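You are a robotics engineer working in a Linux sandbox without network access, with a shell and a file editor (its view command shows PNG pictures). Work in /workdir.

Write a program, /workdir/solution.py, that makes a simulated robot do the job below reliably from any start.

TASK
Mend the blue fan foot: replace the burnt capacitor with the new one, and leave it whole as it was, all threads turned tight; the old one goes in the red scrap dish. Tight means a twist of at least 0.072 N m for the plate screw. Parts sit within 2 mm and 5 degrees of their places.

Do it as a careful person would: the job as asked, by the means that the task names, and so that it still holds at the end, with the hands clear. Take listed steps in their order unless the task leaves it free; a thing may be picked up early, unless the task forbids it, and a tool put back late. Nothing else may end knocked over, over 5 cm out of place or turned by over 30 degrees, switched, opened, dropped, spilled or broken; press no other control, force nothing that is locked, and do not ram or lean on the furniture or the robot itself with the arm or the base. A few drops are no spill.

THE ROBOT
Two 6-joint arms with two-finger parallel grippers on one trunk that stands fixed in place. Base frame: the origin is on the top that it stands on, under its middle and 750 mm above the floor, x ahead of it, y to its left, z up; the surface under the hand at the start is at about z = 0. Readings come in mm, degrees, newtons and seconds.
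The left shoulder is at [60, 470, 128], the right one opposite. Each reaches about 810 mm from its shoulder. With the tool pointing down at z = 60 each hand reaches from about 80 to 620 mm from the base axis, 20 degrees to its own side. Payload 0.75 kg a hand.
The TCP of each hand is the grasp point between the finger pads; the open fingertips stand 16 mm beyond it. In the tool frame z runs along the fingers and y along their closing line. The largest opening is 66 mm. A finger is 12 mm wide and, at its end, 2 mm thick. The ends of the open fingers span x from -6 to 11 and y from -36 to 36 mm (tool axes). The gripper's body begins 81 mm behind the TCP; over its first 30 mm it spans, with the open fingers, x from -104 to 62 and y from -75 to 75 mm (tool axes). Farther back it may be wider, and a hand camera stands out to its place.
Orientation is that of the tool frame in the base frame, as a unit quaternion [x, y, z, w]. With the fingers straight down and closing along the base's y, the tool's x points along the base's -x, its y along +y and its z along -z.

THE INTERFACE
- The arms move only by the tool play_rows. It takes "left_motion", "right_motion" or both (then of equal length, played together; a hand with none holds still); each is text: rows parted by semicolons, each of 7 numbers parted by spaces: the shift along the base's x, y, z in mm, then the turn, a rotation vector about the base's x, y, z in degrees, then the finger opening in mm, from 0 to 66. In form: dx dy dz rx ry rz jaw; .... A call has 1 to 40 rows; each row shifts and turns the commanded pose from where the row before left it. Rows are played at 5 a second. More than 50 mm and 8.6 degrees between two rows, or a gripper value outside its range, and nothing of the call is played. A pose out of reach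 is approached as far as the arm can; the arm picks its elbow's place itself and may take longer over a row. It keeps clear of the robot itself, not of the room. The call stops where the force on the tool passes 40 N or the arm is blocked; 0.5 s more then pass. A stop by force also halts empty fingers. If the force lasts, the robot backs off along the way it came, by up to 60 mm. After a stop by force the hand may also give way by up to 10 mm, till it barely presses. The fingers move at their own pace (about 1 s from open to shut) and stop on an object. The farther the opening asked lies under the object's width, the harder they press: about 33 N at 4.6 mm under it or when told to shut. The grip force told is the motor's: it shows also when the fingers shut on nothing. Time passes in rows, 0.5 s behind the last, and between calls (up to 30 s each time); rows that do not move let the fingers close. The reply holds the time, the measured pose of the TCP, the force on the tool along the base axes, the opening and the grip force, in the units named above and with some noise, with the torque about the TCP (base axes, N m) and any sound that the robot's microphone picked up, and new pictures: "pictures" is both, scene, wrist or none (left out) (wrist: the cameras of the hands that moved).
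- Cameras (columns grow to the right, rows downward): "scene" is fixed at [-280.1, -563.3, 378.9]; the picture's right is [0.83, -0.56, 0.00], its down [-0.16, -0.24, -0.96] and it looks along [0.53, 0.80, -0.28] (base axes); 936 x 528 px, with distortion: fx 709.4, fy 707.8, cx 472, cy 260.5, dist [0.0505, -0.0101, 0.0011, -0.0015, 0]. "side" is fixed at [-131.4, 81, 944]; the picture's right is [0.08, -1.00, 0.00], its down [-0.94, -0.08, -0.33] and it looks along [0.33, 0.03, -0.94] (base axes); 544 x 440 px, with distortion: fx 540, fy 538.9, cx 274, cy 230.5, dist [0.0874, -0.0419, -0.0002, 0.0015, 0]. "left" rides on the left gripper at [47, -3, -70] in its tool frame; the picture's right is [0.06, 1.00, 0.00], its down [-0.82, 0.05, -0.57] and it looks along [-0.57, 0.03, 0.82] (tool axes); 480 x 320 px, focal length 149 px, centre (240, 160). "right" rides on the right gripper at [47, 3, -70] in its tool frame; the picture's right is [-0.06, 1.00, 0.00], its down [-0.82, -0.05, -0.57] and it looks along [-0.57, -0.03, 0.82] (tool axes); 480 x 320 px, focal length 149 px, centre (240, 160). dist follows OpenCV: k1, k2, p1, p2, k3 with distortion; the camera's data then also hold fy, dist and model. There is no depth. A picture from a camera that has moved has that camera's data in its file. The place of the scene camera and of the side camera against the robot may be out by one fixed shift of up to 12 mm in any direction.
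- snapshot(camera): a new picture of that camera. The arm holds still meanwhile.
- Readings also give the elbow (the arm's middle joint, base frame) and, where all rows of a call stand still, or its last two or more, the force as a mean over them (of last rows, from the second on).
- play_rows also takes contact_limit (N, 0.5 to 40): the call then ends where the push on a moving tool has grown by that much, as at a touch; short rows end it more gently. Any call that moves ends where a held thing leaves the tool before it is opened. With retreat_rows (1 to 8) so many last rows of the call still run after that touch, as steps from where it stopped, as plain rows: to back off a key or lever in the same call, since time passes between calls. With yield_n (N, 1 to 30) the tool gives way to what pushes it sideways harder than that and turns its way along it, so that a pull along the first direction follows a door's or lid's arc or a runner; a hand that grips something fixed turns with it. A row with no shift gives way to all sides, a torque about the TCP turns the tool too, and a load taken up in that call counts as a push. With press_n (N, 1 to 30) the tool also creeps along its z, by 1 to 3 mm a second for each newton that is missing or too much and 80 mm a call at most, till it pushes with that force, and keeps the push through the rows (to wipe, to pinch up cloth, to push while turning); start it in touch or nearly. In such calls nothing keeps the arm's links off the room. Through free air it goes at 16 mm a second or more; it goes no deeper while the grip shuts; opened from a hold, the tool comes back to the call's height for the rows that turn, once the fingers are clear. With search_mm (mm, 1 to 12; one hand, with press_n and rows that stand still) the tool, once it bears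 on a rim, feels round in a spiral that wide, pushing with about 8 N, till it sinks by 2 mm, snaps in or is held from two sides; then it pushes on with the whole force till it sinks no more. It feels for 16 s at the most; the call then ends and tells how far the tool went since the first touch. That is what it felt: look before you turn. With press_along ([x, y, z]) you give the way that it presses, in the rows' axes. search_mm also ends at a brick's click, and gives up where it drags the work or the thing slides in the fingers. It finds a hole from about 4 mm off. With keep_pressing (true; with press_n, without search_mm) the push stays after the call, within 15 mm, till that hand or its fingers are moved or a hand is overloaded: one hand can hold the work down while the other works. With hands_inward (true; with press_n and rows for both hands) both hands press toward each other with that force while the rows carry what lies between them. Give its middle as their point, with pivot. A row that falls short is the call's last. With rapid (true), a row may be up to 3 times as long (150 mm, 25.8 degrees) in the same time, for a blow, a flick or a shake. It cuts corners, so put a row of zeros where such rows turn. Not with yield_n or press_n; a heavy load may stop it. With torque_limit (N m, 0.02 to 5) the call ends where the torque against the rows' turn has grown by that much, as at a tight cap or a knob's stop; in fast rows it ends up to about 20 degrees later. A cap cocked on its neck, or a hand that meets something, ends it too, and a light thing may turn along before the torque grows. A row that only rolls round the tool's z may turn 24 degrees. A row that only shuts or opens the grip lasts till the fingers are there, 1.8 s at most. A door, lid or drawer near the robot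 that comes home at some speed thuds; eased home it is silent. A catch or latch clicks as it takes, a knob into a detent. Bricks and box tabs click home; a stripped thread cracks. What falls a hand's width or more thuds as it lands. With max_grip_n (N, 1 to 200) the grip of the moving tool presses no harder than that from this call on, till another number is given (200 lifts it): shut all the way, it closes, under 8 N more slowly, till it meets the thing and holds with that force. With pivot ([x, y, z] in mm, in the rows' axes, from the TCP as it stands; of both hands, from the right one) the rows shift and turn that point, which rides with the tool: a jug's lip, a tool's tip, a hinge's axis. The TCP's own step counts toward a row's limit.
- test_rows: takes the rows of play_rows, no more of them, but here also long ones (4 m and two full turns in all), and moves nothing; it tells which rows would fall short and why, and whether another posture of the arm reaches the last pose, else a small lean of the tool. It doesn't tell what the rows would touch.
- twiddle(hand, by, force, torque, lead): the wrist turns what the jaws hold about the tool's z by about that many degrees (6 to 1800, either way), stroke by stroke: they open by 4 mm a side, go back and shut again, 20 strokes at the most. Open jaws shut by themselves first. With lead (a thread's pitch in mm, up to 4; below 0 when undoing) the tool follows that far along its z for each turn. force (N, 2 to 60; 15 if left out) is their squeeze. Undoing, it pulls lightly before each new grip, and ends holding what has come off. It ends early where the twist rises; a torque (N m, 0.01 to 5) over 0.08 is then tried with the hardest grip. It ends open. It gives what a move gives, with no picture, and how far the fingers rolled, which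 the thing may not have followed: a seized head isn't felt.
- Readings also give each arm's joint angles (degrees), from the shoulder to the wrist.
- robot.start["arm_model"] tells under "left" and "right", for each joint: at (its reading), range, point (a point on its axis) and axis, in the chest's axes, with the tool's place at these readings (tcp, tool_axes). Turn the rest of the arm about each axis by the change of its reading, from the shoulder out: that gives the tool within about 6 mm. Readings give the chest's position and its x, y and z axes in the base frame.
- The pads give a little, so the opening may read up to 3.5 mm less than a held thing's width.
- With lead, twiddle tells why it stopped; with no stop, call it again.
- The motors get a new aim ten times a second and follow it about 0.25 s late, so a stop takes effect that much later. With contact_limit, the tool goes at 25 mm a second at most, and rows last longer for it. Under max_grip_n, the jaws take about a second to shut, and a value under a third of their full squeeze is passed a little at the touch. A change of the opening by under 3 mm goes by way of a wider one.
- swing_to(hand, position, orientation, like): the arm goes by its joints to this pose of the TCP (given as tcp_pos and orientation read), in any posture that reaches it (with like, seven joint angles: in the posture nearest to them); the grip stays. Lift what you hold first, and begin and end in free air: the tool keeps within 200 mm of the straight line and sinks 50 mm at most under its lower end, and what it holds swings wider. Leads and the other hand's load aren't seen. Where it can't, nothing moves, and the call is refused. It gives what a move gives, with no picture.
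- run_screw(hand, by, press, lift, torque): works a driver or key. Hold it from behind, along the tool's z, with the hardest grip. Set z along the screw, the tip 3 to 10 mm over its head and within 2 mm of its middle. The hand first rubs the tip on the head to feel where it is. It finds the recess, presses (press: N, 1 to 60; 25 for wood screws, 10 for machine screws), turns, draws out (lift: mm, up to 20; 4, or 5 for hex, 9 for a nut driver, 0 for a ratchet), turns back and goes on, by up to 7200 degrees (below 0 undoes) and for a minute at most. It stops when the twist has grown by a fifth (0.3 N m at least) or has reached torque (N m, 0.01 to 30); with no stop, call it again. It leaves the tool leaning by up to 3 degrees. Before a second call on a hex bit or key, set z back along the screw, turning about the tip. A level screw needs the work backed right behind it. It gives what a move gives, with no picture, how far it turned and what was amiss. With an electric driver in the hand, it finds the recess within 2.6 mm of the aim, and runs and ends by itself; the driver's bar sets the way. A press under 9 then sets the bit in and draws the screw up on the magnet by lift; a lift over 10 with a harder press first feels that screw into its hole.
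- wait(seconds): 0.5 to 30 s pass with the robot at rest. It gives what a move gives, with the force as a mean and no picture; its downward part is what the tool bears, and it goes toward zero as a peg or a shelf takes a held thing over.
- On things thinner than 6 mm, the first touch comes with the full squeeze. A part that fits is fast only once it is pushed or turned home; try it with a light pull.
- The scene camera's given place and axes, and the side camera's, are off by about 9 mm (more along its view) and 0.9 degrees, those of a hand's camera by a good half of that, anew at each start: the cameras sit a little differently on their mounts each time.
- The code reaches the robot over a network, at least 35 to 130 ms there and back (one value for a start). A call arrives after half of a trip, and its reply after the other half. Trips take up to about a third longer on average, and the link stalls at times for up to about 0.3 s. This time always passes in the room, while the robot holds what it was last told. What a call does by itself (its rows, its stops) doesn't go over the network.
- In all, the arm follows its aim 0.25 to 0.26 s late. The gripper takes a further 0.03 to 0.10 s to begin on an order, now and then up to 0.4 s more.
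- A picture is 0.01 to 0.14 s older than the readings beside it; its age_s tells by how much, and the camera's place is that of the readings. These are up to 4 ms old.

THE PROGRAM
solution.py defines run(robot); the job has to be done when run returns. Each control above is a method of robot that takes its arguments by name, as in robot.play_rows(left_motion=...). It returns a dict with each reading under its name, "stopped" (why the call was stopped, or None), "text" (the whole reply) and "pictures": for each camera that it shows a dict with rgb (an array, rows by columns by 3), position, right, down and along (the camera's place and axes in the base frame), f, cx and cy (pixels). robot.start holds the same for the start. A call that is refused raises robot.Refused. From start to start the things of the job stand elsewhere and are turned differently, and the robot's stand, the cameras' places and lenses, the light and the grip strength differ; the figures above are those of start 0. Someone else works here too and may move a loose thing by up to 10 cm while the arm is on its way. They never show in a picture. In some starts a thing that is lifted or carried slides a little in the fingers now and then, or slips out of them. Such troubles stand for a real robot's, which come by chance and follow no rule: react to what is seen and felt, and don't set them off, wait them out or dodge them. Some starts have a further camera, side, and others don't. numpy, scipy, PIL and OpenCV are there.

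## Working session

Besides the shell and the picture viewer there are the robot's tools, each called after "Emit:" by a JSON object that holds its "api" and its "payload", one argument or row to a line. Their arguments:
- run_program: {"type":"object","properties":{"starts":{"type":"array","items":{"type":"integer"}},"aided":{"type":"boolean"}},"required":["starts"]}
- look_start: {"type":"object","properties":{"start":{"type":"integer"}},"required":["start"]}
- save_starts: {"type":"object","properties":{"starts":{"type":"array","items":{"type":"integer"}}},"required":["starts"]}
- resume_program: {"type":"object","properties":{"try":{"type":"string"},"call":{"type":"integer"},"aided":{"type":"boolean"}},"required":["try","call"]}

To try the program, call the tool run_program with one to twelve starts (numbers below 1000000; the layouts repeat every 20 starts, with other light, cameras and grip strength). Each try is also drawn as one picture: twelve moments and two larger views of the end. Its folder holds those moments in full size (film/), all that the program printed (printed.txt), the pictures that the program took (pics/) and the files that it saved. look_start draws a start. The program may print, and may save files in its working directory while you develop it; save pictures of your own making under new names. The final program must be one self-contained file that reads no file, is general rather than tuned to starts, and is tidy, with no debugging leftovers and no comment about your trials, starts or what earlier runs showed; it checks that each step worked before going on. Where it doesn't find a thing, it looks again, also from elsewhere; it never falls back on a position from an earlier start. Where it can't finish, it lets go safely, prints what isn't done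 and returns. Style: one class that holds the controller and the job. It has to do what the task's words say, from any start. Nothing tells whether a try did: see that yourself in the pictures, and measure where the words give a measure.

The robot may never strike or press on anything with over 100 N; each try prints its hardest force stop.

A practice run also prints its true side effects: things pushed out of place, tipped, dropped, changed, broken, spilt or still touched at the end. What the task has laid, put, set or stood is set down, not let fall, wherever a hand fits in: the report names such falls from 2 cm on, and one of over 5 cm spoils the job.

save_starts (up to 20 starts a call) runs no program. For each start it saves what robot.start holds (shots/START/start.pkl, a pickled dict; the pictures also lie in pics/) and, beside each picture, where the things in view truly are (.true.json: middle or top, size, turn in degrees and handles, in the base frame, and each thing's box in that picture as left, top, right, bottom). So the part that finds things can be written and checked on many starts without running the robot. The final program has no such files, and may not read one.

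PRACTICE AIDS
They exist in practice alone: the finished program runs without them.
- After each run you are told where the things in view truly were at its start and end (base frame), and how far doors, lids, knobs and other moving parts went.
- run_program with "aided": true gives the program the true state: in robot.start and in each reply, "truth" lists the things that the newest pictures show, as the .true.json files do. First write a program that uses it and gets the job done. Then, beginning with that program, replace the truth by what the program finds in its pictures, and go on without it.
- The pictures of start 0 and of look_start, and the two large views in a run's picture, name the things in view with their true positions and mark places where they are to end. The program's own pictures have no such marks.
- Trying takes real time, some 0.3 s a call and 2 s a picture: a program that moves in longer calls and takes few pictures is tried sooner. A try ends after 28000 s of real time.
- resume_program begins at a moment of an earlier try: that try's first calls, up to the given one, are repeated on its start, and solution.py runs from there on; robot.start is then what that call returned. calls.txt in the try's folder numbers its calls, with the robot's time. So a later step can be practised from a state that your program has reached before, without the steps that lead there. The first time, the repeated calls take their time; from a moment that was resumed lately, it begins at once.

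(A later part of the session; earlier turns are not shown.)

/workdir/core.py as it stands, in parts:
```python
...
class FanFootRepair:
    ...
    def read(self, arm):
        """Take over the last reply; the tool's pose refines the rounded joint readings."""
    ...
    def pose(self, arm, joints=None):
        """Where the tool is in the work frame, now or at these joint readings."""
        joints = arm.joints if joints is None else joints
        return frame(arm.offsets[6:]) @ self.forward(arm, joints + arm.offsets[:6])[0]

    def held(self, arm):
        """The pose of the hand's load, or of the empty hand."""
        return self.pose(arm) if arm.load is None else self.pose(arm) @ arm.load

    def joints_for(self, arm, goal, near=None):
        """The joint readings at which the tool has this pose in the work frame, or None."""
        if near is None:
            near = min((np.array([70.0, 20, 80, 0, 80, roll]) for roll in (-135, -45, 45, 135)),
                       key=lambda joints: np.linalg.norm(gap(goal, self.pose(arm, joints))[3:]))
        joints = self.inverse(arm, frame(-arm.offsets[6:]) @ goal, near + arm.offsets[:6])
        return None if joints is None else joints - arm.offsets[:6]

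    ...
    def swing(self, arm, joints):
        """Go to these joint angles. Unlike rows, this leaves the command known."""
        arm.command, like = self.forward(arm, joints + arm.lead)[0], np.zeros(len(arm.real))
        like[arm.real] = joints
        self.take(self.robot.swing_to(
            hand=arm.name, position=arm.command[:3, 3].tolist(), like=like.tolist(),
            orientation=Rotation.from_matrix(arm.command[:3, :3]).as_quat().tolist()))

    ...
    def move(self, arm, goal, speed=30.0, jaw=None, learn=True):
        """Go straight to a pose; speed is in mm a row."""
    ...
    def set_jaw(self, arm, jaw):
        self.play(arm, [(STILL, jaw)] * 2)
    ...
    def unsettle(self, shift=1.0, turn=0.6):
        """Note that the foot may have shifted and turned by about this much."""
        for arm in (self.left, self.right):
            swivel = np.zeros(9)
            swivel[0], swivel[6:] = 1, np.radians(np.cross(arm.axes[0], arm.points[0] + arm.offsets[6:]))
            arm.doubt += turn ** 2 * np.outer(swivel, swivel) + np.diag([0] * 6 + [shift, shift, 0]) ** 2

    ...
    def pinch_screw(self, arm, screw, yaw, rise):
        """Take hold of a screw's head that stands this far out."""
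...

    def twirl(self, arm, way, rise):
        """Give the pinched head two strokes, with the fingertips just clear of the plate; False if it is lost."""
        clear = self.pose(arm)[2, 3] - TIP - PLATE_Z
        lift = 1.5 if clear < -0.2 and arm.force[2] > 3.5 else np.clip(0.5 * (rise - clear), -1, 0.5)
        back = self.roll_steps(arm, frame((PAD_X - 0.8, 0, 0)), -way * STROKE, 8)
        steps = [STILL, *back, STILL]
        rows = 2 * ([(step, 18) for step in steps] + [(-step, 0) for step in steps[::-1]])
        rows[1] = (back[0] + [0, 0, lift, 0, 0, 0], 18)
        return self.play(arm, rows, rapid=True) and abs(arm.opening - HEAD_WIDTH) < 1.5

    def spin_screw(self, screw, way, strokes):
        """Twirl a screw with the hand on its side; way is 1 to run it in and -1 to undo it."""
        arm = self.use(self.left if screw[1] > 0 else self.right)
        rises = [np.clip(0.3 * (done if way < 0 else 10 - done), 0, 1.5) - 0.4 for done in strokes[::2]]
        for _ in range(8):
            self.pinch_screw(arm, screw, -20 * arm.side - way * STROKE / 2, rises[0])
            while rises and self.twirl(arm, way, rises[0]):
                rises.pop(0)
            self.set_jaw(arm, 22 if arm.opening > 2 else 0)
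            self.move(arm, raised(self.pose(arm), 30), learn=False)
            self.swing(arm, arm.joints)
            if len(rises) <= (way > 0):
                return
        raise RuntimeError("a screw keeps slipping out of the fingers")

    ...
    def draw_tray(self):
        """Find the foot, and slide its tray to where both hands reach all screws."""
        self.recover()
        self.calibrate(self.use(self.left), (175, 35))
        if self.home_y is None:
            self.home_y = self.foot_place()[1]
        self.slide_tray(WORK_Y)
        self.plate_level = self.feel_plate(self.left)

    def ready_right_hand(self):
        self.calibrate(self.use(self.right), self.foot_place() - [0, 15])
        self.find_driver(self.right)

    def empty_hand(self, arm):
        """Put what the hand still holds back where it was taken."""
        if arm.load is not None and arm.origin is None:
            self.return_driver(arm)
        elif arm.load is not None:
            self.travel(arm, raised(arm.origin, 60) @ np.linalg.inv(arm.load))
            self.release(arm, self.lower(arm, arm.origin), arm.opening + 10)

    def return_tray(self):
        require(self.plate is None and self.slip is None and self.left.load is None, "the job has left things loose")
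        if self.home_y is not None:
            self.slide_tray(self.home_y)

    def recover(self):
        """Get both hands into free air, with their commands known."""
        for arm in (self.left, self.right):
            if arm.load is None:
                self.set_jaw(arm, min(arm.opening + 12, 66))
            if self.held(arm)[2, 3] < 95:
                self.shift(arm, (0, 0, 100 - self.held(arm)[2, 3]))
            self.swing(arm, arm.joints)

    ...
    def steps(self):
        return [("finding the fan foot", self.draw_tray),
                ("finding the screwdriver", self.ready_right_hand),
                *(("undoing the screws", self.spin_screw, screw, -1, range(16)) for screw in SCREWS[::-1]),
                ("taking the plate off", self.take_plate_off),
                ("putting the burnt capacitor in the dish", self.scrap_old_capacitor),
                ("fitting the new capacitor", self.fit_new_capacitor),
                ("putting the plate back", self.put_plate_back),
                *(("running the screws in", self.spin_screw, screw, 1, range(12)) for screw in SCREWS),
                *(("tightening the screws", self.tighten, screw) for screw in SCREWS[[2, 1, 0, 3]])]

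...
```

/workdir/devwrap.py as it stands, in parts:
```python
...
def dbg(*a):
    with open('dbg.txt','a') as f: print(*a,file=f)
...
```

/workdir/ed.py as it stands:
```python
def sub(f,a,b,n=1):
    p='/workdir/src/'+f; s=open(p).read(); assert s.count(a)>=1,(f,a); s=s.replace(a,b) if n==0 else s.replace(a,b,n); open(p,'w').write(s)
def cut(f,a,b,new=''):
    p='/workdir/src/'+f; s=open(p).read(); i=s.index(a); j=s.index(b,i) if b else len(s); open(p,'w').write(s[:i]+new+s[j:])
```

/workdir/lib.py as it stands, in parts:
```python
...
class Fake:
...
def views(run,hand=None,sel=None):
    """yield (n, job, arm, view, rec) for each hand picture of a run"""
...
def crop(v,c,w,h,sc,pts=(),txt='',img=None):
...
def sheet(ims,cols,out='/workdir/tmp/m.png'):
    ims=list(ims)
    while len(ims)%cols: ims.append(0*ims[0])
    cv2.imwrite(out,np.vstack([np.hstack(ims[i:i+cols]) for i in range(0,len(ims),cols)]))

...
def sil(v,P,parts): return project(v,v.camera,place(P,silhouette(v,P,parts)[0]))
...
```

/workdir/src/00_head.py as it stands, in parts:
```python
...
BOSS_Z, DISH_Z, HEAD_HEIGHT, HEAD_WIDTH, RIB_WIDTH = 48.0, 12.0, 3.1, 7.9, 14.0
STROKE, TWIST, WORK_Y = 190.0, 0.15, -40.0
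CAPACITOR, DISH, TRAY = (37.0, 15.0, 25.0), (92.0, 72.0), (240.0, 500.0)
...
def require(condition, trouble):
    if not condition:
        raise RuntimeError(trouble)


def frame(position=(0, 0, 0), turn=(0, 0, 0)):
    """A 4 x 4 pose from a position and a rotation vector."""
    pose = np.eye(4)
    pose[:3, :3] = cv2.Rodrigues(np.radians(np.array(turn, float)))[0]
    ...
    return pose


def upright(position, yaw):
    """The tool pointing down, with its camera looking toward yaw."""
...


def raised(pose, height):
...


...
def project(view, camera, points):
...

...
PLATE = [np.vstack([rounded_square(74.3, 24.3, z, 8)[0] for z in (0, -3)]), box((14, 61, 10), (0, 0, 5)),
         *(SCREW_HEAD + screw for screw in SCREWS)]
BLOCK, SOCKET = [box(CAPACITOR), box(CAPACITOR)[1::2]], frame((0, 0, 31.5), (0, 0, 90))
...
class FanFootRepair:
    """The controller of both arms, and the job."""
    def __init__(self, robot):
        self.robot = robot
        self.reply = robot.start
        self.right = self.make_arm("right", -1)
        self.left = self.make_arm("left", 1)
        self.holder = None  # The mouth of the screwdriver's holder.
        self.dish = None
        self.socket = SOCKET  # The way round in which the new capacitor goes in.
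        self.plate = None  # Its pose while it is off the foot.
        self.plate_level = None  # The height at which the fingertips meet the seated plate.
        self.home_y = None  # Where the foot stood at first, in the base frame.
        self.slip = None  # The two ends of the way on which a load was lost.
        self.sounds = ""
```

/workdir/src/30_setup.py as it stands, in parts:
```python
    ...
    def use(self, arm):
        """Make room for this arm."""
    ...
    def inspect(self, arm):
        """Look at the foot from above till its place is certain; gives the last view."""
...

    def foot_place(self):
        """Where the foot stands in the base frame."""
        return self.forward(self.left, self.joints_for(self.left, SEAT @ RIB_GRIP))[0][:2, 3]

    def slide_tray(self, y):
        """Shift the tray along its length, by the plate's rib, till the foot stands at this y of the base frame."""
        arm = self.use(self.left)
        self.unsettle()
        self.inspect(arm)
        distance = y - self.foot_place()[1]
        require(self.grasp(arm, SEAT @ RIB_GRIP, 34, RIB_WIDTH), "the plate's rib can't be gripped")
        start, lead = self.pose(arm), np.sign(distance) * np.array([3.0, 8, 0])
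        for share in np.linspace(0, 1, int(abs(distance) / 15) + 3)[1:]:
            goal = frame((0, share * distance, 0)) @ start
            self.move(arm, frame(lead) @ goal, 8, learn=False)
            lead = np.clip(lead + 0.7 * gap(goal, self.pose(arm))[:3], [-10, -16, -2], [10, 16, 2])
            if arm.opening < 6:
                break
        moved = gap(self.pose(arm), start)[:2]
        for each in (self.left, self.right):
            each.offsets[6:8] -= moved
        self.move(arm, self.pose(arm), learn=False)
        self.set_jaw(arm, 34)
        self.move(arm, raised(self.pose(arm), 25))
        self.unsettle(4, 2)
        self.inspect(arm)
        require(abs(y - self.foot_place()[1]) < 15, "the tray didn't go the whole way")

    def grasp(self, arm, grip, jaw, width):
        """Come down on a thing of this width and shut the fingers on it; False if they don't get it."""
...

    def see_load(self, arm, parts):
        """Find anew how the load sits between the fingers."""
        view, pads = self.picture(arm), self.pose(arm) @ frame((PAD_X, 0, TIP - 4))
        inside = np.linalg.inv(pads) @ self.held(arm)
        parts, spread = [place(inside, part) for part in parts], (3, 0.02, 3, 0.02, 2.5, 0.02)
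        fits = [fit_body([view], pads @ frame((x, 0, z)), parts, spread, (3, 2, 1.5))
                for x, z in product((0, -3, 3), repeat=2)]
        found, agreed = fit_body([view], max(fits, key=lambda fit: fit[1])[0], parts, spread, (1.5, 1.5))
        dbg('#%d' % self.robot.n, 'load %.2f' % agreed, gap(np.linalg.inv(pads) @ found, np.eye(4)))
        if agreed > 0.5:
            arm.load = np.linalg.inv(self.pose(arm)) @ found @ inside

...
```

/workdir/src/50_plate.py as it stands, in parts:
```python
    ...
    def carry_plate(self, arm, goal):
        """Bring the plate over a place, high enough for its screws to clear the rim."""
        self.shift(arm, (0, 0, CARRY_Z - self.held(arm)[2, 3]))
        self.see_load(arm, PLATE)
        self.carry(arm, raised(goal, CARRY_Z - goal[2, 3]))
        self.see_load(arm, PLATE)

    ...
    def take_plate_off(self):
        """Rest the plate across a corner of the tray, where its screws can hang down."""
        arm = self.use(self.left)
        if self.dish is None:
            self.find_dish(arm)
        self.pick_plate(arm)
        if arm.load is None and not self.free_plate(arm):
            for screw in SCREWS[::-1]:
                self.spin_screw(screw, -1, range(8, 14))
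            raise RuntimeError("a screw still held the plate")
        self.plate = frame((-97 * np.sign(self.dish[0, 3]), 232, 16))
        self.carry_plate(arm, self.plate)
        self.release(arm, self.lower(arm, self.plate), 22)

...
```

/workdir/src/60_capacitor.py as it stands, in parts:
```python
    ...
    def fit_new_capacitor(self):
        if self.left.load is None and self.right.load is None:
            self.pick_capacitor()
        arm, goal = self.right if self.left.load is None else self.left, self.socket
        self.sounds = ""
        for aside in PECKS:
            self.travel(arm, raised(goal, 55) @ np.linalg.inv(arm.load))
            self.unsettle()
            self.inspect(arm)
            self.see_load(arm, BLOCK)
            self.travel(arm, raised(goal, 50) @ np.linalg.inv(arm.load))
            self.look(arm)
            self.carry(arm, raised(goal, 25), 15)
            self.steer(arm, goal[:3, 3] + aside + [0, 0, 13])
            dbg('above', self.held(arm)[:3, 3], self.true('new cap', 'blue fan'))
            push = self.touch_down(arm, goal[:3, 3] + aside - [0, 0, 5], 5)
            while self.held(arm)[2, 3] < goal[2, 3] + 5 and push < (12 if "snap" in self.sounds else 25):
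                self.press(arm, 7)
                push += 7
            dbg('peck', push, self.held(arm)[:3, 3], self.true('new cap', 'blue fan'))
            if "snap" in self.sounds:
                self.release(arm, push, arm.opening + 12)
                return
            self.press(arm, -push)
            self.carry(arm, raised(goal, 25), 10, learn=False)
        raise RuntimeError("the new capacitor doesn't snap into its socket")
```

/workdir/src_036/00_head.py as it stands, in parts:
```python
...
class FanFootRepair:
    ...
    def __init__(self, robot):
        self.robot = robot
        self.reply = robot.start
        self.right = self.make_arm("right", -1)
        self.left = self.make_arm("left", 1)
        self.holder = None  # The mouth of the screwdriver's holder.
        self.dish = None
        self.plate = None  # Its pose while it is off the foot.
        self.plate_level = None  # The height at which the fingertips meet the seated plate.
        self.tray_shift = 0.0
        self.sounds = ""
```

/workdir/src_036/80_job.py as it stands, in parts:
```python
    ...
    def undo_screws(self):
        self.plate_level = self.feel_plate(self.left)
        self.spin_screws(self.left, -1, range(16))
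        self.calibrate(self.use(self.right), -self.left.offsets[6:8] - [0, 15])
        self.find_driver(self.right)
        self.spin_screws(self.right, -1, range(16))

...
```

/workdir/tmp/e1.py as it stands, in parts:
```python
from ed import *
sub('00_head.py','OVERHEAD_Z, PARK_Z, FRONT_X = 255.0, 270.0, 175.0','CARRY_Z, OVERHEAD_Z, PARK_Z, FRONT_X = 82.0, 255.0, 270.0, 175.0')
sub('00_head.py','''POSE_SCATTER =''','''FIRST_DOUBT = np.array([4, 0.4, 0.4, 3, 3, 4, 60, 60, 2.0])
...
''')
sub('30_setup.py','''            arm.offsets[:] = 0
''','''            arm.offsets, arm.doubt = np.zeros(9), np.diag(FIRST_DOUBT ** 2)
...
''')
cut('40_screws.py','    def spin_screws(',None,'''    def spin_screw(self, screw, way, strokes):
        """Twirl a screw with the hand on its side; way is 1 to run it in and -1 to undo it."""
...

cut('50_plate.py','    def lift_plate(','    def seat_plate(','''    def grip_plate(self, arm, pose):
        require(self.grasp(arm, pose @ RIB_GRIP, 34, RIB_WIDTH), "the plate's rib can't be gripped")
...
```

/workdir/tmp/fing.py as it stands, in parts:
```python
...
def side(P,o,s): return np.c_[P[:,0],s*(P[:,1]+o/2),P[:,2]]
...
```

```bash
cd /workdir; cat > sh.sh <<'E'
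#!/bin/bash
# sh.sh run_start pattern : compact dbg
grep -E "$2" runs/$1/dbg.txt | sed -E 's/plate s ([0-9-]+ [0-9-]+ [0-9]+) y[0-9-]+ /s \1/g; s/blue fa /F /g; s/ +/ /g' | cut -c1-${3:-200}
E
chmod +x sh.sh; for s in 265 285; do ./sh.sh 037_start$s "FAIL|tighten " 260 | grep -v DONE; done; echo; ./sh.sh 037_start305 "FAIL|plate 0|seat|level|^    bot|load" 220; for s in 302 308; do echo; ./sh.sh 037_start$s "plan|scout|spot|fit 0|load|above|peck|heard" 160 | head -34; done
```

```text
#483 tighten [ 55.00 -55.00] [-0.39 0.13 51.39] [ 0.34 -0.09 50.57] True 50
#500 tighten [-55.00 55.00] [ 0.12 -0.16 50.84] [ 0.30 0.07 49.97] True 28
#518 tighten [55.00 55.00] [ 0.08 0.09 50.13] [ 0.28 -0.08 50.13] True 13
#518 FAIL 16 require:43 < move:446 < move:1399 < tighten:1270 RuntimeError: a pose is out of the right arm's reach
#539 tighten [55.00 55.00] [-1.30 -2.66 52.94] [-0.09 -0.52 49.55] True 18
#539 FAIL 16 require:43 < move:446 < move:1399 < tighten:1270 RuntimeError: a pose is out of the right arm's reach
#560 tighten [55.00 55.00] [ 0.10 0.27 50.44] [ 0.32 -0.85 50.01] True 26
#579 tighten [-55.00 -55.00] [ 0.45 -0.36 50.84] [ 0.45 -0.32 50.12] True 19
#482 tighten [ 55.00 -55.00] [ 0.08 0.86 50.25] [ 0.02 0.60 50.24] True 18
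#500 tighten [-55.00 55.00] [ 0.24 0.28 50.89] [ 0.61 -0.34 50.00] True 67
#502 FAIL 16 require:43 < travel:468 < tighten:1257 RuntimeError: a pose is out of the right arm's reach
#507 FAIL 16 require:43 < travel:468 < tighten:1257 RuntimeError: a pose is out of the right arm's reach
#511 FAIL 16 require:43 < travel:468 < tighten:1257 RuntimeError: a pose is out of the right arm's reach
#515 FAIL 16 require:43 < travel:468 < tighten:1257 RuntimeError: a pose is out of the right arm's reach
#519 FAIL 16 require:43 < travel:468 < tighten:1257 RuntimeError: a pose is out of the right arm's reach

#53 level 64.79518651048454 None bottom 186 -24 55 y-89 t0
#187 load 0.75 [-0.15 -0.05 -0.09 0.09 0.70 -0.02]
#189 load 0.60 [-0.12 -0.01 -0.01 0.02 -0.03 0.05]
#268 load 0.97 [-0.99 -0.01 1.17 -0.00 -0.49 -0.01]
#295 plate 0.86 [-94.23 230.28 14.86 0.26 -0.07 -0.23] bottom 88 203 20 y-90 t0 | F 185 -25 30 y-89 t0
#313 FAIL 9 play:406 < shift:415 < carry_plate:964 < put_plate_back:1010 RuntimeError: the load slipped out of the left hand
 bottom 88 205 20 y-90 t0 | new cap 185 -25 32 y-89 t0 | s 33 260 12t0 | s 143 260 12t0 | s 33 150 12t0 | s 142 150 15t0 | burnt c 251 162 25 y-89 t0 | cross s 259 -230 112 y163 t87 | F 185 -25 30 y-89 t0
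#323 find plate 0.85 [-95.01 231.80 14.86 0.13 0.46 -0.84] bottom 88 205 20 y-90 t0 | F 185 -25 30 y-89 t0
#325 plate 0.85 [-94.40 232.01 14.80 0.28 -0.01 -0.67] bottom 88 205 20 y-90 t0 | F 185 -25 30 y-89 t0
#343 load 0.74 [-0.48 0.02 0.06 -0.03 0.79 -0.02]
#345 load 0.74 [ 0.06 -0.03 -0.06 0.03 0.07 -0.04]
seat [-0.32 0.41 56.59] s 130 29 54t0 | s 239 31 54t0 | s 131 -81 54t0 | s 242 -79 54t0 | F 185 -25 30 y-89 t0
seat [-0.43 1.05 52.46] s 129 29 52t0 | s 239 31 52t0 | s 131 -81 52t0 | s 241 -79 52t0 | F 185 -25 30 y-89 t0
seat [-0.47 0.75 52.05] s 129 29 52t0 | s 239 31 52t0 | s 131 -81 52t0 | s 241 -79 52t0 | F 185 -25 30 y-89 t0
seat [-0.18 -0.54 49.83] s 129 29 52t0 | s 239 31 52t0 | s 131 -81 52t0 | s 241 -79 52t0 | F 185 -25 30 y-89 t0
seat [-0.13 1.00 49.83] s 129 29 52t0 | s 239 31 52t0 | s 131 -81 52t0 | s 241 -79 52t0 | F 185 -25 30 y-89 t0
#377 level 64.69042986174463 64.79518651048454 bottom 185 -24 55 y-89 t0

#189 load 0.59 [-0.92 -0.01 -2.40 0.04 1.79 0.00]
#191 load 0.68 [-0.00 -0.04 0.14 0.06 -0.55 -0.04]
 ! 223 play_rows ['heard: pop']
#246 scout 1.5 [178.08 71.68 12.50 0.00 0.00 81.00]
#248 scout 1.6 [199.10 46.97 12.50 0.00 0.00 45.00]
#251 scout 3.3 [ 48.21 -145.68 20.50 0.00 0.00 27.00]
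#253 spot 5.1 [ 48.86 -143.67 20.50 0.00 0.00 27.00]
 fit 0.75 [ 47.91 -143.41 20.12 -0.00 -0.00 30.76] new cap 231 -179 21 y31 t0
plan right 37.0 [90.00 15.00 0.00]
#255 spot 3.6 [ 47.91 -143.41 20.50 0.00 0.00 27.00]
 fit 0.74 [ 47.92 -142.88 19.93 -0.00 -0.00 29.78] new cap 231 -179 21 y31 t0
#257 spot 5.1 [ 46.58 -143.56 20.50 0.00 0.00 27.00]
 fit 0.95 [ 46.73 -142.77 18.64 -0.01 -0.00 30.22] new cap 231 -179 21 y31 t0
#271 load 1.00 [-3.17 0.00 3.81 0.00 -5.34 -0.01]
above [ 0.05 -0.44 43.96] new cap 188 -35 50 y91 t6 | F 186 -34 30 y-89 t0
peck 27.0 [-0.42 1.00 29.16] new cap 187 -34 36 y92 t7 | F 186 -34 30 y-89 t0
#299 load 1.00 [-0.10 0.00 0.02 0.00 -0.06 -0.00]
above [ 0.02 -0.45 43.84] new cap 188 -35 51 y91 t6 | F 186 -34 30 y-89 t0
peck 27.5 [ 0.52 1.07 29.08] new cap 188 -34 36 y91 t7 | F 186 -34 30 y-89 t0
#325 load 1.00 [-0.07 0.00 -0.02 0.00 -0.05 -0.00]
above [ 1.03 0.07 44.82] new cap 189 -36 51 y92 t6 | F 186 -34 30 y-89 t0
peck 27.6 [ 1.17 0.12 29.18] new cap 189 -36 36 y92 t7 | F 186 -34 30 y-89 t0
#351 load 1.00 [-0.04 -0.00 -0.07 0.00 -0.04 -0.00]
above [-1.69 0.67 44.90] new cap 186 -35 52 y91 t6 | F 186 -34 30 y-89 t0
peck 29.700000000000003 [-0.22 0.94 29.07] new cap 188 -35 36 y92 t7 | F 186 -34 30 y-89 t0
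#378 load 1.00 [-0.13 0.00 0.09 -0.00 -0.06 0.00]
above [ 0.36 0.97 44.59] new cap 188 -34 51 y92 t6 | F 186 -34 30 y-89 t0
peck 27.8 [ 0.25 2.35 29.03] new cap 188 -33 36 y92 t7 | F 186 -34 30 y-89 t0
#406 load 1.00 [-0.09 -0.00 0.01 -0.00 -0.05 0.00]
above [-0.92 -1.04 44.24] new cap 187 -36 51 y91 t6 | F 186 -34 30 y-89 t0
peck 29.1 [ 0.55 -0.06 29.10] new cap 189 -35 36 y92 t7 | F 186 -34 30 y-89 t0
#436 load 1.00 [-0.08 -0.00 -0.00 -0.00 -0.05 0.00]
above [ 0.14 -0.12 43.95] new cap 188 -36 51 y91 t6 | F 186 -34 30 y-89 t0
peck 27.0 [-0.03 1.01 28.79] new cap 188 -35 36 y92 t7 | F 186 -34 30 y-89 t0

#195 load 0.73 [-0.78 -0.03 -0.32 0.04 0.96 -0.03]
#197 load 0.79 [-0.03 -0.00 0.09 0.00 -0.04 -0.02]
 ! 231 play_rows ['heard: pop']
#255 scout 0.0 False
#257 scout 1.1 [ 30.43 100.92 20.50 0.00 0.00 9.00]
#260 scout 3.8 [ 2.30 -197.97 20.50 0.00 0.00 72.00]
#262 spot 5.6 [ 2.30 -197.97 20.50 0.00 0.00 72.00]
 fit 0.75 [ 2.60 -197.34 20.06 -0.00 0.00 72.13] new cap 187 -228 21 y71 t0
plan right 37.0 [90.00 15.00 0.00]
#264 spot 4.9 [ 0.71 -198.30 20.50 0.00 0.00 72.00]
 fit 0.71 [ 1.66 -198.29 19.96 -0.00 0.00 70.01] new cap 187 -228 21 y71 t0
#266 spot 4.3 [ 1.66 -198.29 20.50 0.00 0.00 72.00]
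 fit 0.92 [ 1.30 -197.94 19.40 -0.01 0.00 71.03] new cap 187 -228 21 y71 t0
#280 load 1.00 [-2.96 -0.00 5.03 -0.00 -7.90 0.01]
above [-0.33 -1.59 43.68] new cap 187 -31 52 y90 t8 | F 185 -30 30 y-89 t0
peck 27.1 [ 0.35 0.38 26.86] new cap 187 -29 35 y91 t9 | F 185 -30 30 y-89 t0
#310 load 1.00 [-0.12 -0.00 0.04 -0.00 -0.06 0.00]
above [-0.79 -1.31 43.90] new cap 186 -31 52 y91 t8 | F 185 -30 30 y-89 t0
peck 26.6 [-0.43 0.41 26.83] new cap 186 -29 35 y91 t9 | F 185 -29 30 y-89 t0
#341 load 1.00 [-0.07 -0.00 0.01 -0.00 -0.03 0.00]
above [ 1.51 0.51 43.97] new cap 189 -29 52 y91 t8 | F 186 -29 30 y-89 t0
peck 28.1 [ 1.16 0.48 27.19] new cap 188 -29 35 y92 t9 | F 186 -29 30 y-89 t0
#368 load 1.00 [-0.08 -0.00 0.03 -0.00 -0.04 0.00]
above [-1.65 0.21 43.90] new cap 186 -29 52 y91 t8 | F 186 -29 30 y-89 t0
peck 28.0 [-0.79 0.01 26.48] new cap 186 -29 35 y92 t9 | F 186 -29 30 y-89 t0
#396 load 1.00 [-0.13 -0.00 -0.03 -0.00 -0.07 0.00]
above [ 0.12 0.94 44.02] new cap 188 -28 52 y91 t9 | F 186 -29 30 y-89 t0
peck 26.6 [ 0.69 0.51 26.58] new cap 188 -28 35 y91 t9 | F 186 -29 30 y-89 t0
#425 load 1.00 [-0.04 -0.00 -0.03 -0.00 -0.03 0.01]
above [ 0.18 -2.13 45.01] new cap 188 -31 53 y90 t9 | F 186 -29 30 y-89 t0
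peck 26.2 [ 0.26 -0.95 26.71] new cap 188 -30 35 y92 t9 | F 186 -29 30 y-89 t0
#461 load 1.00 [-0.05 -0.00 -0.05 -0.00 -0.04 0.00]
above [ 0.15 -0.37 44.94] new cap 188 -29 53 y91 t9 | F 186 -29 30 y-89 t0
peck 28.2 [-0.71 0.79 26.06] new cap 187 -28 35 y92 t10 | F 186 -29 30 y-89 t0
```

```bash
cd /workdir && for r in runs/037_start*; do ./sh.sh ${r#runs/} "plan|above|peck|load" 110 | grep -A4 plan | head -4; done; cat > tmp/x.py <<'E'
from lib import *
ims=[]
for run,n in (('037_start302',271),('037_start308',280),('037_start305',268)):
  for n,j,a,v,r in views(run,sel=(n,)):
    H=j.held(a); c=project(v,v.camera,H[:3,3])
    ims.append(crop(v,c,100,70,5,txt=n)); ims.append(crop(v,c,100,70,5,[sil(v,H,BLOCK)],img=v.colour[...,::-1]*2*(0.6+0.4*v.free[...,None])))
sheet(ims,2)
E
./py tmp/x.py
```

```text
plan right 15.0 [ 0.00 -0.00 0.00]
plan left 37.0 [90.00 -0.00 0.00]
plan left 37.0 [90.00 -0.00 0.00]
#292 load 0.90 [ 0.62 0.00 0.48 0.00 -4.62 -0.00]
plan left 15.0 [ 0.00 -0.00 0.00]
#277 load 0.88 [-1.35 0.00 2.69 -0.00 -2.43 0.00]
above [-0.57 1.13 41.90] new cap 185 -32 46 y-88 t2 | F 186 -31 30 y-88 t0
peck 12.1 [ 0.44 1.62 27.79] new cap 186 -31 32 y-88 t0 | F 186 -31 30 y-88 t0
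plan right 15.0 [ 0.00 -0.00 0.00]
#272 load 0.93 [-1.29 0.01 1.38 0.00 -1.37 0.01]
above [-0.28 -0.42 44.32] new cap 187 -38 48 y91 t1 | F 188 -37 30 y-89 t0
peck 16.2 [ 0.37 0.87 28.22] new cap 188 -37 32 y91 t0 | F 188 -37 30 y-89 t0
plan right 15.0 [ 0.00 -0.00 0.00]
#285 load 0.95 [-1.00 -0.01 -0.01 -0.00 -0.17 -0.01]
above [ 1.26 -0.16 43.04] new cap 188 -37 45 y-89 t0 | F 187 -36 30 y-89 t0
peck 12.7 [-0.40 0.62 32.63] new cap 187 -37 32 y-89 t0 | F 187 -37 30 y-89 t0
plan right 15.0 [ 0.00 -0.00 0.00]
#285 load 1.00 [-1.37 -0.01 2.27 -0.00 -1.37 -0.01]
above [-0.84 0.26 44.22] new cap 185 -19 48 y-89 t1 | F 187 -19 30 y-89 t0
peck 13.3 [ 0.56 0.98 28.21] new cap 187 -19 32 y-89 t0 | F 187 -19 30 y-89 t0
plan right 37.0 [90.00 15.00 0.00]
#279 load 0.98 [-0.72 0.00 2.43 -0.00 -0.35 -0.00]
above [-0.40 0.24 44.80] new cap 186 -33 49 y92 t1 | F 185 -34 30 y-88 t0
peck 13.399999999999999 [-0.20 -0.43 27.00] new cap 185 -34 32 y92 t0 | F 185 -34 30 y-88 t0
plan right 37.0 [90.00 15.00 0.00]
#271 load 1.00 [-3.17 0.00 3.81 0.00 -5.34 -0.01]
above [ 0.05 -0.44 43.96] new cap 188 -35 50 y91 t6 | F 186 -34 30 y-89 t0
peck 27.0 [-0.42 1.00 29.16] new cap 187 -34 36 y92 t7 | F 186 -34 30 y-89 t0
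plan right 15.0 [ 0.00 -0.00 0.00]
#265 load 0.96 [-1.55 0.01 0.63 0.00 -0.77 -0.00]
above [-0.13 -0.11 45.03] new cap 187 -37 48 y-89 t1 | F 187 -35 30 y-89 t0
peck 13.600000000000001 [-0.54 1.02 28.93] new cap 187 -36 32 y-89 t0 | F 187 -36 30 y-89 t0
plan right 15.0 [ 0.00 -0.00 0.00]
#268 load 0.97 [-0.99 -0.01 1.17 -0.00 -0.49 -0.01]
above [ 0.91 -0.48 43.63] new cap 186 -27 43 y-89 t0 | F 186 -25 30 y-89 t0
peck 16.4 [ 0.36 0.45 32.55] new cap 185 -25 32 y-89 t0 | F 185 -25 30 y-89 t0
plan right 37.0 [90.00 15.00 0.00]
#280 load 1.00 [-2.96 -0.00 5.03 -0.00 -7.90 0.01]
above [-0.33 -1.59 43.68] new cap 187 -31 52 y90 t8 | F 185 -30 30 y-89 t0
peck 27.1 [ 0.35 0.38 26.86] new cap 187 -29 35 y91 t9 | F 185 -30 30 y-89 t0
plan left 15.0 [ 0.00 -0.00 0.00]
#291 load 0.95 [-1.18 -0.01 2.20 -0.00 -2.40 0.00]
above [ 0.34 0.13 44.06] new cap 184 -31 47 y-89 t2 | F 184 -29 30 y-89 t0
peck 16.9 [ 0.33 0.33 28.46] new cap 184 -30 32 y-89 t0 | F 184 -30 30 y-89 t0
```

View /workdir/tmp/m.png

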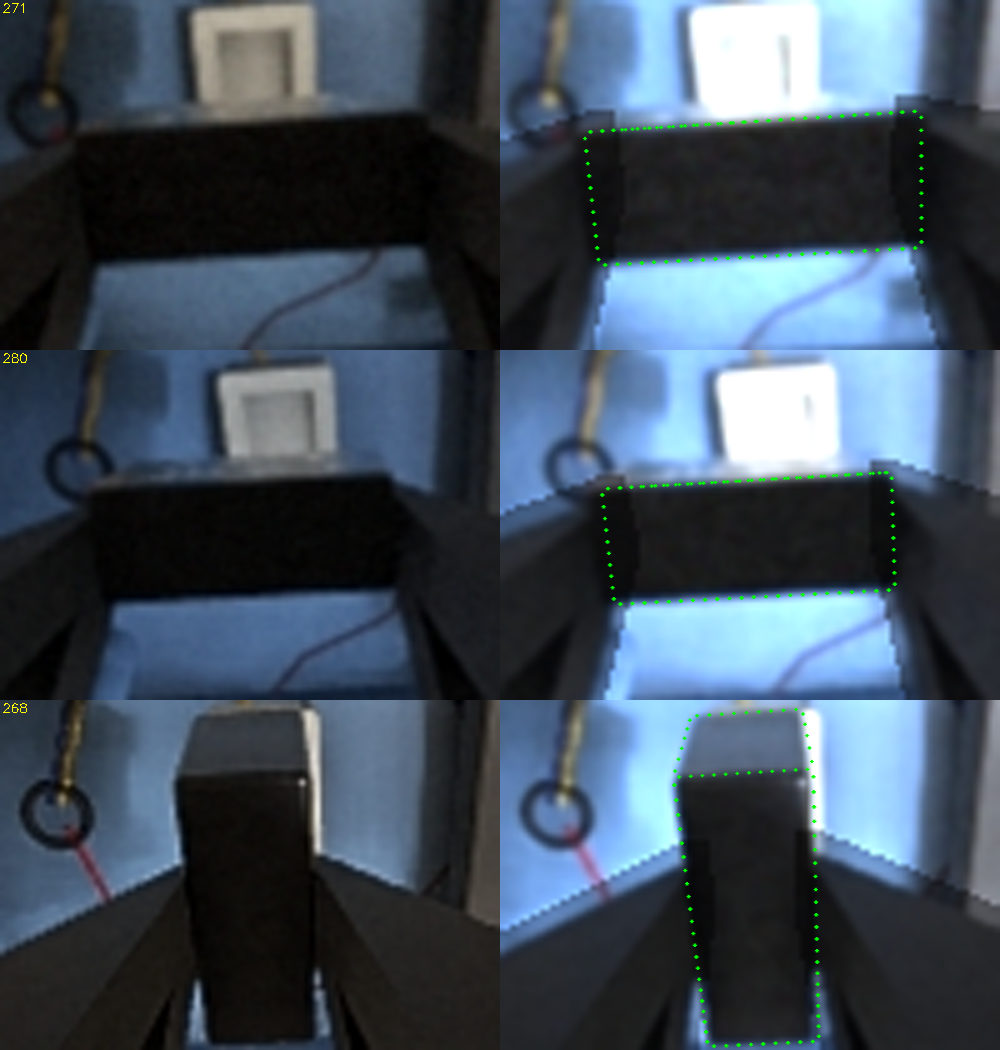

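```bash
cd /workdir && cat > tmp/x.py <<'E'
from lib import *
L=pickle.load(open('runs/037_start285/log.pkl','rb')); j=FanFootRepair(Fake(L[0])); a=j.right
print(a.limits.T, a.points[1])
for z in (60,90,120,150,190,210,220,230,240,255):
    for r in range(600,400,-2):
        J=j.joints_for(a,upright((60+r*.35,-470+r*.937,z),115))
        if J is not None: print(z,r,J); break
E
./py tmp/x.py; ./py tmp/sz.py 037_start293 | head -30; ./sh.sh 037_start293 "FAIL|!" 200 | head; ./sh.sh 037_start265 "plan|scout|spot|fit 0|!" 120
```

```text
[[-175.00 -104.00    2.00 -175.00 -105.00 -175.00]
 [ 175.00   70.00  178.00  175.00  126.00  175.00]] [  60.00 -470.00  128.00]
60 590 [ 69.52  62.67  18.34  -0.03  99.02 -45.53]
90 582 [ 69.52  59.07  19.67  -0.03 101.30 -45.53]
120 574 [ 69.52  57.94  16.02  -0.03 106.07 -45.53]
150 562 [ 69.52  53.20  19.42  -0.03 107.42 -45.53]
190 546 [ 69.52  51.63  14.34  -0.03 114.07 -45.54]
210 536 [ 69.52  49.64  14.08  -0.03 116.31 -45.54]
220 530 [ 69.52  47.15  16.88  -0.03 116.00 -45.54]
230 524 [ 69.52  45.49  18.01  -0.03 116.53 -45.54]
240 518 [ 69.52  44.23  18.32  -0.03 117.48 -45.54]
255 510 [ 69.52  45.43  12.66  -0.03 121.94 -45.54]
037_start293 
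 r 3,-0,-0.6 F2 M1 | -0,1,-0.7 F2 M-4 48 | 0,1,-0.7 F3 M-6 49 | -1,1,-0.7 F3 M-7 49 | 1,0,-0.8 F0 M-6 50 | 1,0,-0.8 F0 M-10 51 | 0,0,0.0 F-1 M-8 53 | 2,1,1.5 F0 M-9 54 | 3,1,1.3 F0 M-3 54(o0.0)
#154 FAIL 2 pinch_screw:859 < spin_screw:876 RuntimeError: a screw's head can't be gripped
#215 FAIL 2 pinch_screw:859 < spin_screw:876 RuntimeError: a screw's head can't be gripped
#273 FAIL 2 pinch_screw:859 < spin_screw:876 RuntimeError: a screw's head can't be gripped
#331 FAIL 2 pinch_screw:859 < spin_screw:876 RuntimeError: a screw's head can't be gripped
#391 FAIL 2 pinch_screw:859 < spin_screw:876 RuntimeError: a screw's head can't be gripped
 ! 222 play_rows ['heard: pop']
#245 scout 0.0 False
#247 scout 3.2 [132.50 6.00 12.50 0.00 0.00 90.00]
#248 spot 3.5 [132.50 6.00 12.50 0.00 0.00 81.00]
 fit 0.86 [132.68 5.03 12.47 0.00 -0.01 91.66] new cap 320 -15 13 y-86 t0
plan right 15.0 [ 0.00 -0.00 0.00]
#251 spot 2.7 [132.68 5.03 12.50 0.00 0.00 99.00]
 fit 0.50 [132.89 4.90 12.26 -0.00 0.01 101.85] new cap 320 -15 13 y-86 t0
#253 spot 0.0 False
#255 scout 0.0 False
#257 scout 1.0 [202.09 44.55 12.50 0.00 0.00 63.00]
#259 scout 0.0 False
#262 scout 0.9 [191.29 302.43 12.50 0.00 0.00 99.00]
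#264 scout 3.0 [157.00 101.50 12.50 0.00 0.00 90.00]
#266 spot 6.3 [159.96 101.97 12.50 0.00 0.00 99.00]
 fit 0.82 [160.40 101.66 12.07 0.00 -0.00 93.45] new cap 343 82 13 y-86 t0
plan left 37.0 [90.00 -0.00 0.00]
#268 spot 3.5 [158.68 102.91 12.50 0.00 0.00 99.00]
 fit 0.76 [158.89 101.83 12.39 0.00 0.00 94.05] new cap 343 82 13 y-86 t0
#270 spot 0.0 False
#272 scout 5.5 [159.41 101.61 12.50 0.00 0.00 99.00]
#274 spot 5.4 [159.41 101.61 12.50 0.00 0.00 90.00]
 fit 0.91 [159.85 101.70 12.21 0.00 0.00 91.44] new cap 343 82 13 y-86 t0
plan left 37.0 [90.00 -0.00 0.00]
#276 spot 3.4 [158.13 102.95 12.50 0.00 0.00 99.00]
 fit 0.64 [158.71 101.95 12.53 -0.00 0.00 95.33] new cap 343 82 13 y-86 t0
#278 spot 6.3 [158.71 103.45 12.50 0.00 0.00 90.00]
 fit 0.83 [158.62 102.63 12.37 0.00 0.00 93.33] new cap 343 82 13 y-86 t0
 ! 308 play_rows ['heard: snap']
 ! 483 play_rows ['stopped in row 10 (right hand): the torque grew by the amount asked; the commanded pose is now the me
 ! 500 play_rows ['stopped in row 6 (right hand): the torque grew by the amount asked; the commanded pose is now the mea
 ! 518 play_rows ['stopped in row 3 (right hand): the torque grew by the amount asked; the commanded pose is now the mea
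 ! 522 play_rows ['right hand out of reach, approached as far as the arm can: row 6 (row 6: the arm is stretched; short 
 ! 539 play_rows ['stopped in row 5 (right hand): the torque grew by the amount asked; the commanded pose is now the mea
 ! 543 play_rows ['right hand out of reach, approached as far as the arm can: row 5 (row 5: the arm is stretched; short 
 ! 560 play_rows ['stopped in row 7 (right hand): the torque grew by the amount asked; the commanded pose is now the mea
 ! 579 play_rows ['stopped in row 5 (right hand): the torque grew by the amount asked; the commanded pose is now the mea
```

```bash
cd /workdir && cat tmp/strokes.py | head -30; ./py tmp/strokes.py 037 | cut -c1-250 | head -40
```

```text
from lib import *
import sys
for run in sorted(glob.glob('runs/%s_*'%sys.argv[1])):
    L=pickle.load(open(f'{run}/log.pkl','rb')); out=[]; prev=None; last=None
    for r in L[1:]:
        if 't' not in r or 'state' not in r: continue
        S=[t for t in r.get('truth',[]) if t['name'].startswith('plate s')]
        k=r['call'][1]
        for h in('left','right'):
            if len(k.get(h+'_motion','').split(';'))>=36 and prev and 'torque_limit' not in k:
                p=np.array(r[h+'_tcp_pos'])[:2]
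                f=lambda S:min(S,key=lambda t:np.linalg.norm(np.array(t['centre'][:2])-p))
                a,b=f(prev[0]),f(S)
                if last is None or np.linalg.norm(last-p)>30: out.append('\n   '+h[0])
                last=p; out.append('%d/%d'%((b['yaw']-a['yaw'])%360,b['centre'][2])+('' if abs(r[h+'_opening']-7.9)<1 else '(o%.1f)'%r[h+'_opening'])); dt=r['t']-prev[1]
        prev=S,r['t']
    print(run,'%.1f'%dt,*out)
runs/037_start265 9.8 
   r 13/48 16/49 14/49 14/50 16/51 14/53 21/54 20/54 
   r 10/48 331/49 3/49 11/50 17/51 17/52 12/54 24/53 
   l 17/48 15/49 20/49 17/50 12/51 14/52 12/52 18/52 
   l 19/48 19/49 18/49 16/50 18/51 17/52 18/52 17/52 
   l 347/52(o13.8) 0/52(o13.8) 0/52(o13.8) 
   l 357/51 351/50 347/49 354/49 352/48 1/47 
   l 347/51 349/50 353/49 354/49 345/48 30/47 
   r 342/51 344/50 341/49 343/48 343/48 58/47 
   r 347/51 343/50 343/49 345/48 343/48 52/47
runs/037_start273 9.6 
   r 14/48 17/49 14/49 13/50 15/51 16/53 35/52 12/54 
   r 12/48 17/49 13/49 16/50 16/51 16/53 12/53 9/54 
   l 18/48 16/49 18/49 18/50 17/51 14/52 28/52 28/52 
   l 20/48 16/49 17/49 15/50 20/51 17/52 22/52 19/52 
   l 0/15(o13.8) 337/52(o13.8) 359/52(o13.8) 0/52(o13.8) 
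   l 2/51 358/50 0/49 356/49 348/48 3/47 
   l 352/51 345/50 350/49 349/48 343/48 39/47 
   r 344/51 347/50 346/49 351/48 344/48 51/47(o0.0) 
   r 351/51 339/50 346/49 343/48 344/48 54/47
runs/037_start280 9.4 
   r 7/48 2/49 4/49 0/50 14/51 16/52 7/53 5/52 
   r 8/48 7/49 9/49 12/50 14/51 15/52 6/53 10/54 
   l 14/48 15/49 15/49 14/50 10/51 16/52 31/52 35/52 
   l 17/48 17/49 14/49 13/50 12/51 16/52 16/52 13/52 
   l 45/53(o13.7) 344/52(o13.7) 0/52(o13.7) 
   l 351/51 358/50 0/49 0/49 354/48 358/47 
   l 25/51 29/50 3/50 1/49 0/48 356/47 
   r 350/51 338/50 344/50 341/49 339/48 339/47 
   r 343/51 348/50 346/49 343/48 344/48 58/47
runs/037_start284 9.8 
   r 8/48 2/49 12/49 16/50 11/51 16/52 14/53 17/53 
   r 9/48 11/49 17/49 14/50 15/51 12/53 355/53 14/52 
   l 13/48 11/49 16/49 18/50 15/51 14/52 10/52 19/52 
   l 19/48 15/49 15/49 12/50 16/51 16/52 15/52 14/52 
   l 355/52(o13.9) 0/52(o13.9) 0/52(o13.9) 
   l 22/51 2/50 358/49 0/49 1/48 358/47 
   l 359/51 2/50 356/49 358/49 347/48 9/47 
   r 348/51 346/50 346/49 346/48 342/48 58/47 
   r 0/51 344/50 19/50(o0.0) 343/49 351/49 348/48 23/47
```

```bash
cd /workdir && cat > tmp/e2.py <<'E'
from ed import *
sub('00_head.py','STROKE, TWIST, WORK_Y = 190.0, 0.15, -40.0','''STROKE, TWIST, WORK_Y = 190.0, 0.15, -48.0
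# Pairs of strokes on a screw: the angle of each, and how far over the plate the fingertips keep.
UNDO = [(-STROKE, rise) for rise in (-0.4, 0.2, 0.6, 0.6, 0.6, 0.4)] + [(-100.0, 0.0)]
RUN_IN = [(STROKE, rise) for rise in (1.1, 1.1, 1.1, 0.8, 0.2, -0.4)]''')
sub('00_head.py','''        self.home_y = None  # Where the foot stood at first, in the base frame.
''','''        self.tray_shift = 0.0
''')
cut('30_setup.py','    def foot_place(','        require(self.grasp(','''    def slide_tray(self, distance):
        """Shift the tray along its length by the rib of the screwed-on plate."""
        arm = self.use(self.left)
        self.unsettle()
        self.inspect(arm)
''')
sub('30_setup.py','''            each.offsets[6:8] -= moved
''','''            each.offsets[6:8] -= moved
        self.tray_shift += moved[1]
''')
sub('30_setup.py','abs(y - self.foot_place()[1]) < 15','abs(moved[1] - distance) < 15')
sub('30_setup.py','''    def see_load(self, arm, parts):
        """Find anew how the load sits between the fingers."""''','''    def see_load(self, arm, parts, give):
        """Find anew how the load sits between the fingers; give is how far it may have sunk or tipped."""''')
sub('30_setup.py','(3, 0.02, 3, 0.02, 2.5, 0.02)','(3, 0.02, give, 0.02, 0.8 * give, 0.02)')
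sub('30_setup.py','product((0, -3, 3), repeat=2)','product((0, -3, 3), (0, -give, give))')
sub('50_plate.py','self.see_load(arm, PLATE)','self.see_load(arm, PLATE, 3)',0)
sub('50_plate.py','self.spin_screw(screw, -1, range(8, 14))','self.spin_screw(screw, 2 * UNDO[-1:])')
sub('60_capacitor.py','self.see_load(arm, BLOCK)','self.see_load(arm, BLOCK, 0.15)')
sub('60_capacitor.py','''        raise RuntimeError("the new capacitor doesn't snap into its socket")
''','''        self.empty_hand(arm)
        raise RuntimeError("the new capacitor doesn't snap into its socket")

''')
sub('40_screws.py','def twirl(self, arm, way, rise):','def twirl(self, arm, angle, rise):')
sub('40_screws.py','-way * STROKE, 8)','-angle, 8)')
cut('40_screws.py','    def spin_screw(',None,'''    def spin_screw(self, screw, pairs):
        """Twirl a screw with the hand on its side. A head that is run home may twist out of the fingers."""
        arm, pairs = self.use(self.left if screw[1] > 0 else self.right), list(pairs)
        for _ in range(8):
            self.pinch_screw(arm, screw, -20 * arm.side - pairs[0][0] / 2, pairs[0][1])
            while pairs and self.twirl(arm, *pairs[0]):
                pairs.pop(0)
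            self.set_jaw(arm, 22 if arm.opening > 2 else 0)
            self.move(arm, raised(self.pose(arm), 30), learn=False)
            self.swing(arm, arm.joints)
            if pairs in ([], RUN_IN[-1:]):
                return
        raise RuntimeError("a screw keeps slipping out of the fingers")

''')
sub('80_job.py','''        if self.home_y is None:
            self.home_y = self.foot_place()[1]
        self.slide_tray(WORK_Y)
''','''        self.slide_tray(WORK_Y + self.left.offsets[7])
''')
sub('80_job.py','self.foot_place() - [0, 15]','-self.left.offsets[6:8] - [0, 15]')
cut('80_job.py','    def return_tray(','    def recover(','''    def return_tray(self):
        if abs(self.tray_shift) > 10:
            require(self.plate is None, "without the plate there is nothing to pull it by")
            self.slide_tray(-self.tray_shift)

''')
sub('80_job.py','screw, -1, range(16))','screw, UNDO)')
sub('80_job.py','screw, 1, range(12))','screw, RUN_IN)')
E
PYTHONPATH=. python3 tmp/e2.py; ./mk.sh e.py; python3 chk.py core.py | grep -v dbg; cat > tmp/x.py <<'E'
from lib import *
import core,re
core.dbg=lambda *a: print(*a[1:],end='  ')
for run in sorted(glob.glob('runs/03[457]_*')):
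    txt=open(run+'/dbg.txt').read()
    if 'plan ' not in txt: continue
    m=re.search(r'#(\d+) load',txt[txt.index('plan '):])
    if not m: continue
    for n,j,a,v,r in views(run[5:],sel=(int(m.group(1)),)):
        j.robot.n=n; print(run[5:],'%.0f'%a.opening,end=' '); L=a.load.copy()
        for g in (0.15,0.4): a.load=L.copy(); j.see_load(a,BLOCK,g)
        print()
E
./py tmp/x.py
```

```text
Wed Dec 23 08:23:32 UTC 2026
no attr {'true'} | once []
long [498, 738, 944, 1143, 1267]
034_start200 14 load 0.97 [-0.00 -0.00  0.01  0.00 -0.00 -0.00]  load 0.97 [-0.01 -0.00  0.02  0.00 -0.01 -0.00]  
034_start218 14 load 0.96 [-0.02 -0.01  0.06  0.00 -0.02  0.00]  load 0.96 [-0.01 -0.01  0.03  0.00 -0.03  0.00]  
034_start222 36 load 0.96 [-0.01 -0.00  0.01  0.00  0.00  0.00]  load 0.96 [-0.02 -0.00  0.03  0.00  0.01  0.00]  
034_start229 14 load 0.88 [ 0.01 -0.01 -0.04  0.00  0.00 -0.00]  load 0.88 [ 0.05 -0.01 -0.09  0.00  0.10 -0.00]  
034_start234 14 load 1.00 [-0.01  0.01  0.02 -0.00 -0.00  0.00]  load 1.00 [-0.02  0.01  0.03 -0.00 -0.02  0.00]  
034_start239 36 load 0.92 [ 0.05  0.00 -0.09 -0.00 -0.01 -0.00]  load 0.92 [ 0.02  0.00 -0.04 -0.00 -0.03 -0.00]  
035_start241 14 load 0.96 [ 0.02 -0.02 -0.05  0.00  0.01 -0.01]  load 0.96 [-0.00 -0.02  0.01  0.00  0.01 -0.01]  
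035_start243 14 load 0.96 [-0.01  0.00  0.03  0.00 -0.01 -0.01]  load 0.95 [-0.00  0.00  0.00  0.00 -0.00 -0.01]  
035_start246 14 load 0.95 [-0.00  0.01  0.01 -0.00 -0.00  0.01]  load 0.95 [-0.01  0.01  0.01 -0.00 -0.01  0.01]  
035_start247 14 load 0.97 [-0.03 -0.02  0.06  0.00  0.01 -0.00]  load 0.97 [-0.01 -0.01  0.03  0.00  0.02 -0.00]  
035_start250 14 load 0.95 [ 0.00  0.01 -0.00  0.00  0.00 -0.00]  load 0.95 [ 0.00  0.01 -0.01  0.00  0.00 -0.00]  
035_start255 14 load 0.95 [ 0.00  0.00 -0.00  0.00  0.00  0.00]  load 0.95 [ 0.00  0.00 -0.00  0.00  0.00  0.00]  
035_start256 14 load 0.99 [-0.00  0.00  0.00  0.00 -0.00  0.00]  load 0.99 [-0.03  0.00  0.05  0.00 -0.05  0.00]  
035_start257 14 load 0.98 [-0.00 -0.00  0.00  0.00 -0.00 -0.01]  load 0.98 [-0.00 -0.00  0.01  0.00 -0.00 -0.01]  
037_start265 36 load 0.90 [ 0.00  0.00 -0.00  0.00 -0.00 -0.00]  load 0.90 [ 0.01  0.00 -0.01  0.00 -0.01 -0.00]  
037_start273 14 load 0.88 [-0.00  0.00  0.00 -0.00 -0.00  0.00]  load 0.88 [-0.00  0.00  0.00 -0.00 -0.00  0.00]  
037_start280 14 load 0.94 [-0.03  0.01  0.06  0.00 -0.00  0.01]  load 0.94 [-0.01  0.01  0.02  0.00 -0.01  0.00]  
037_start284 14 load 0.96 [-0.01 -0.01  0.03 -0.00 -0.01 -0.01]  load 0.95 [-0.00 -0.01  0.01 -0.00 -0.01 -0.01]  
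037_start285 14 load 1.00 [-0.00 -0.01  0.01 -0.00 -0.00 -0.01]  load 1.00 [-0.00 -0.01  0.01 -0.00 -0.01 -0.01]  
037_start288 36 load 0.98 [-0.00  0.00  0.00 -0.00 -0.00 -0.00]  load 0.98 [-0.00  0.00  0.00 -0.00 -0.00 -0.00]  
037_start302 36 load 1.00 [-0.00  0.00  0.00  0.00 -0.00 -0.01]  load 1.00 [-0.00  0.00  0.00  0.00 -0.00 -0.01]  
037_start304 14 load 0.97 [ 0.03  0.01 -0.06  0.00  0.01 -0.00]  load 0.97 [ 0.01  0.01 -0.01  0.00  0.01 -0.00]  
037_start305 14 load 0.97 [-0.00 -0.01  0.01 -0.00 -0.00 -0.01]  load 0.97 [-0.01 -0.01  0.01 -0.00 -0.01 -0.01]  
037_start308 36 load 1.00 [-0.00 -0.00  0.00 -0.00 -0.00  0.01]  load 1.00 [-0.00 -0.00  0.00 -0.00  0.00  0.01]  
037_start313 14 load 0.94 [ 0.00 -0.01 -0.00 -0.00  0.00  0.00]  load 0.94 [ 0.00 -0.01 -0.01 -0.00  0.02  0.00]  
```

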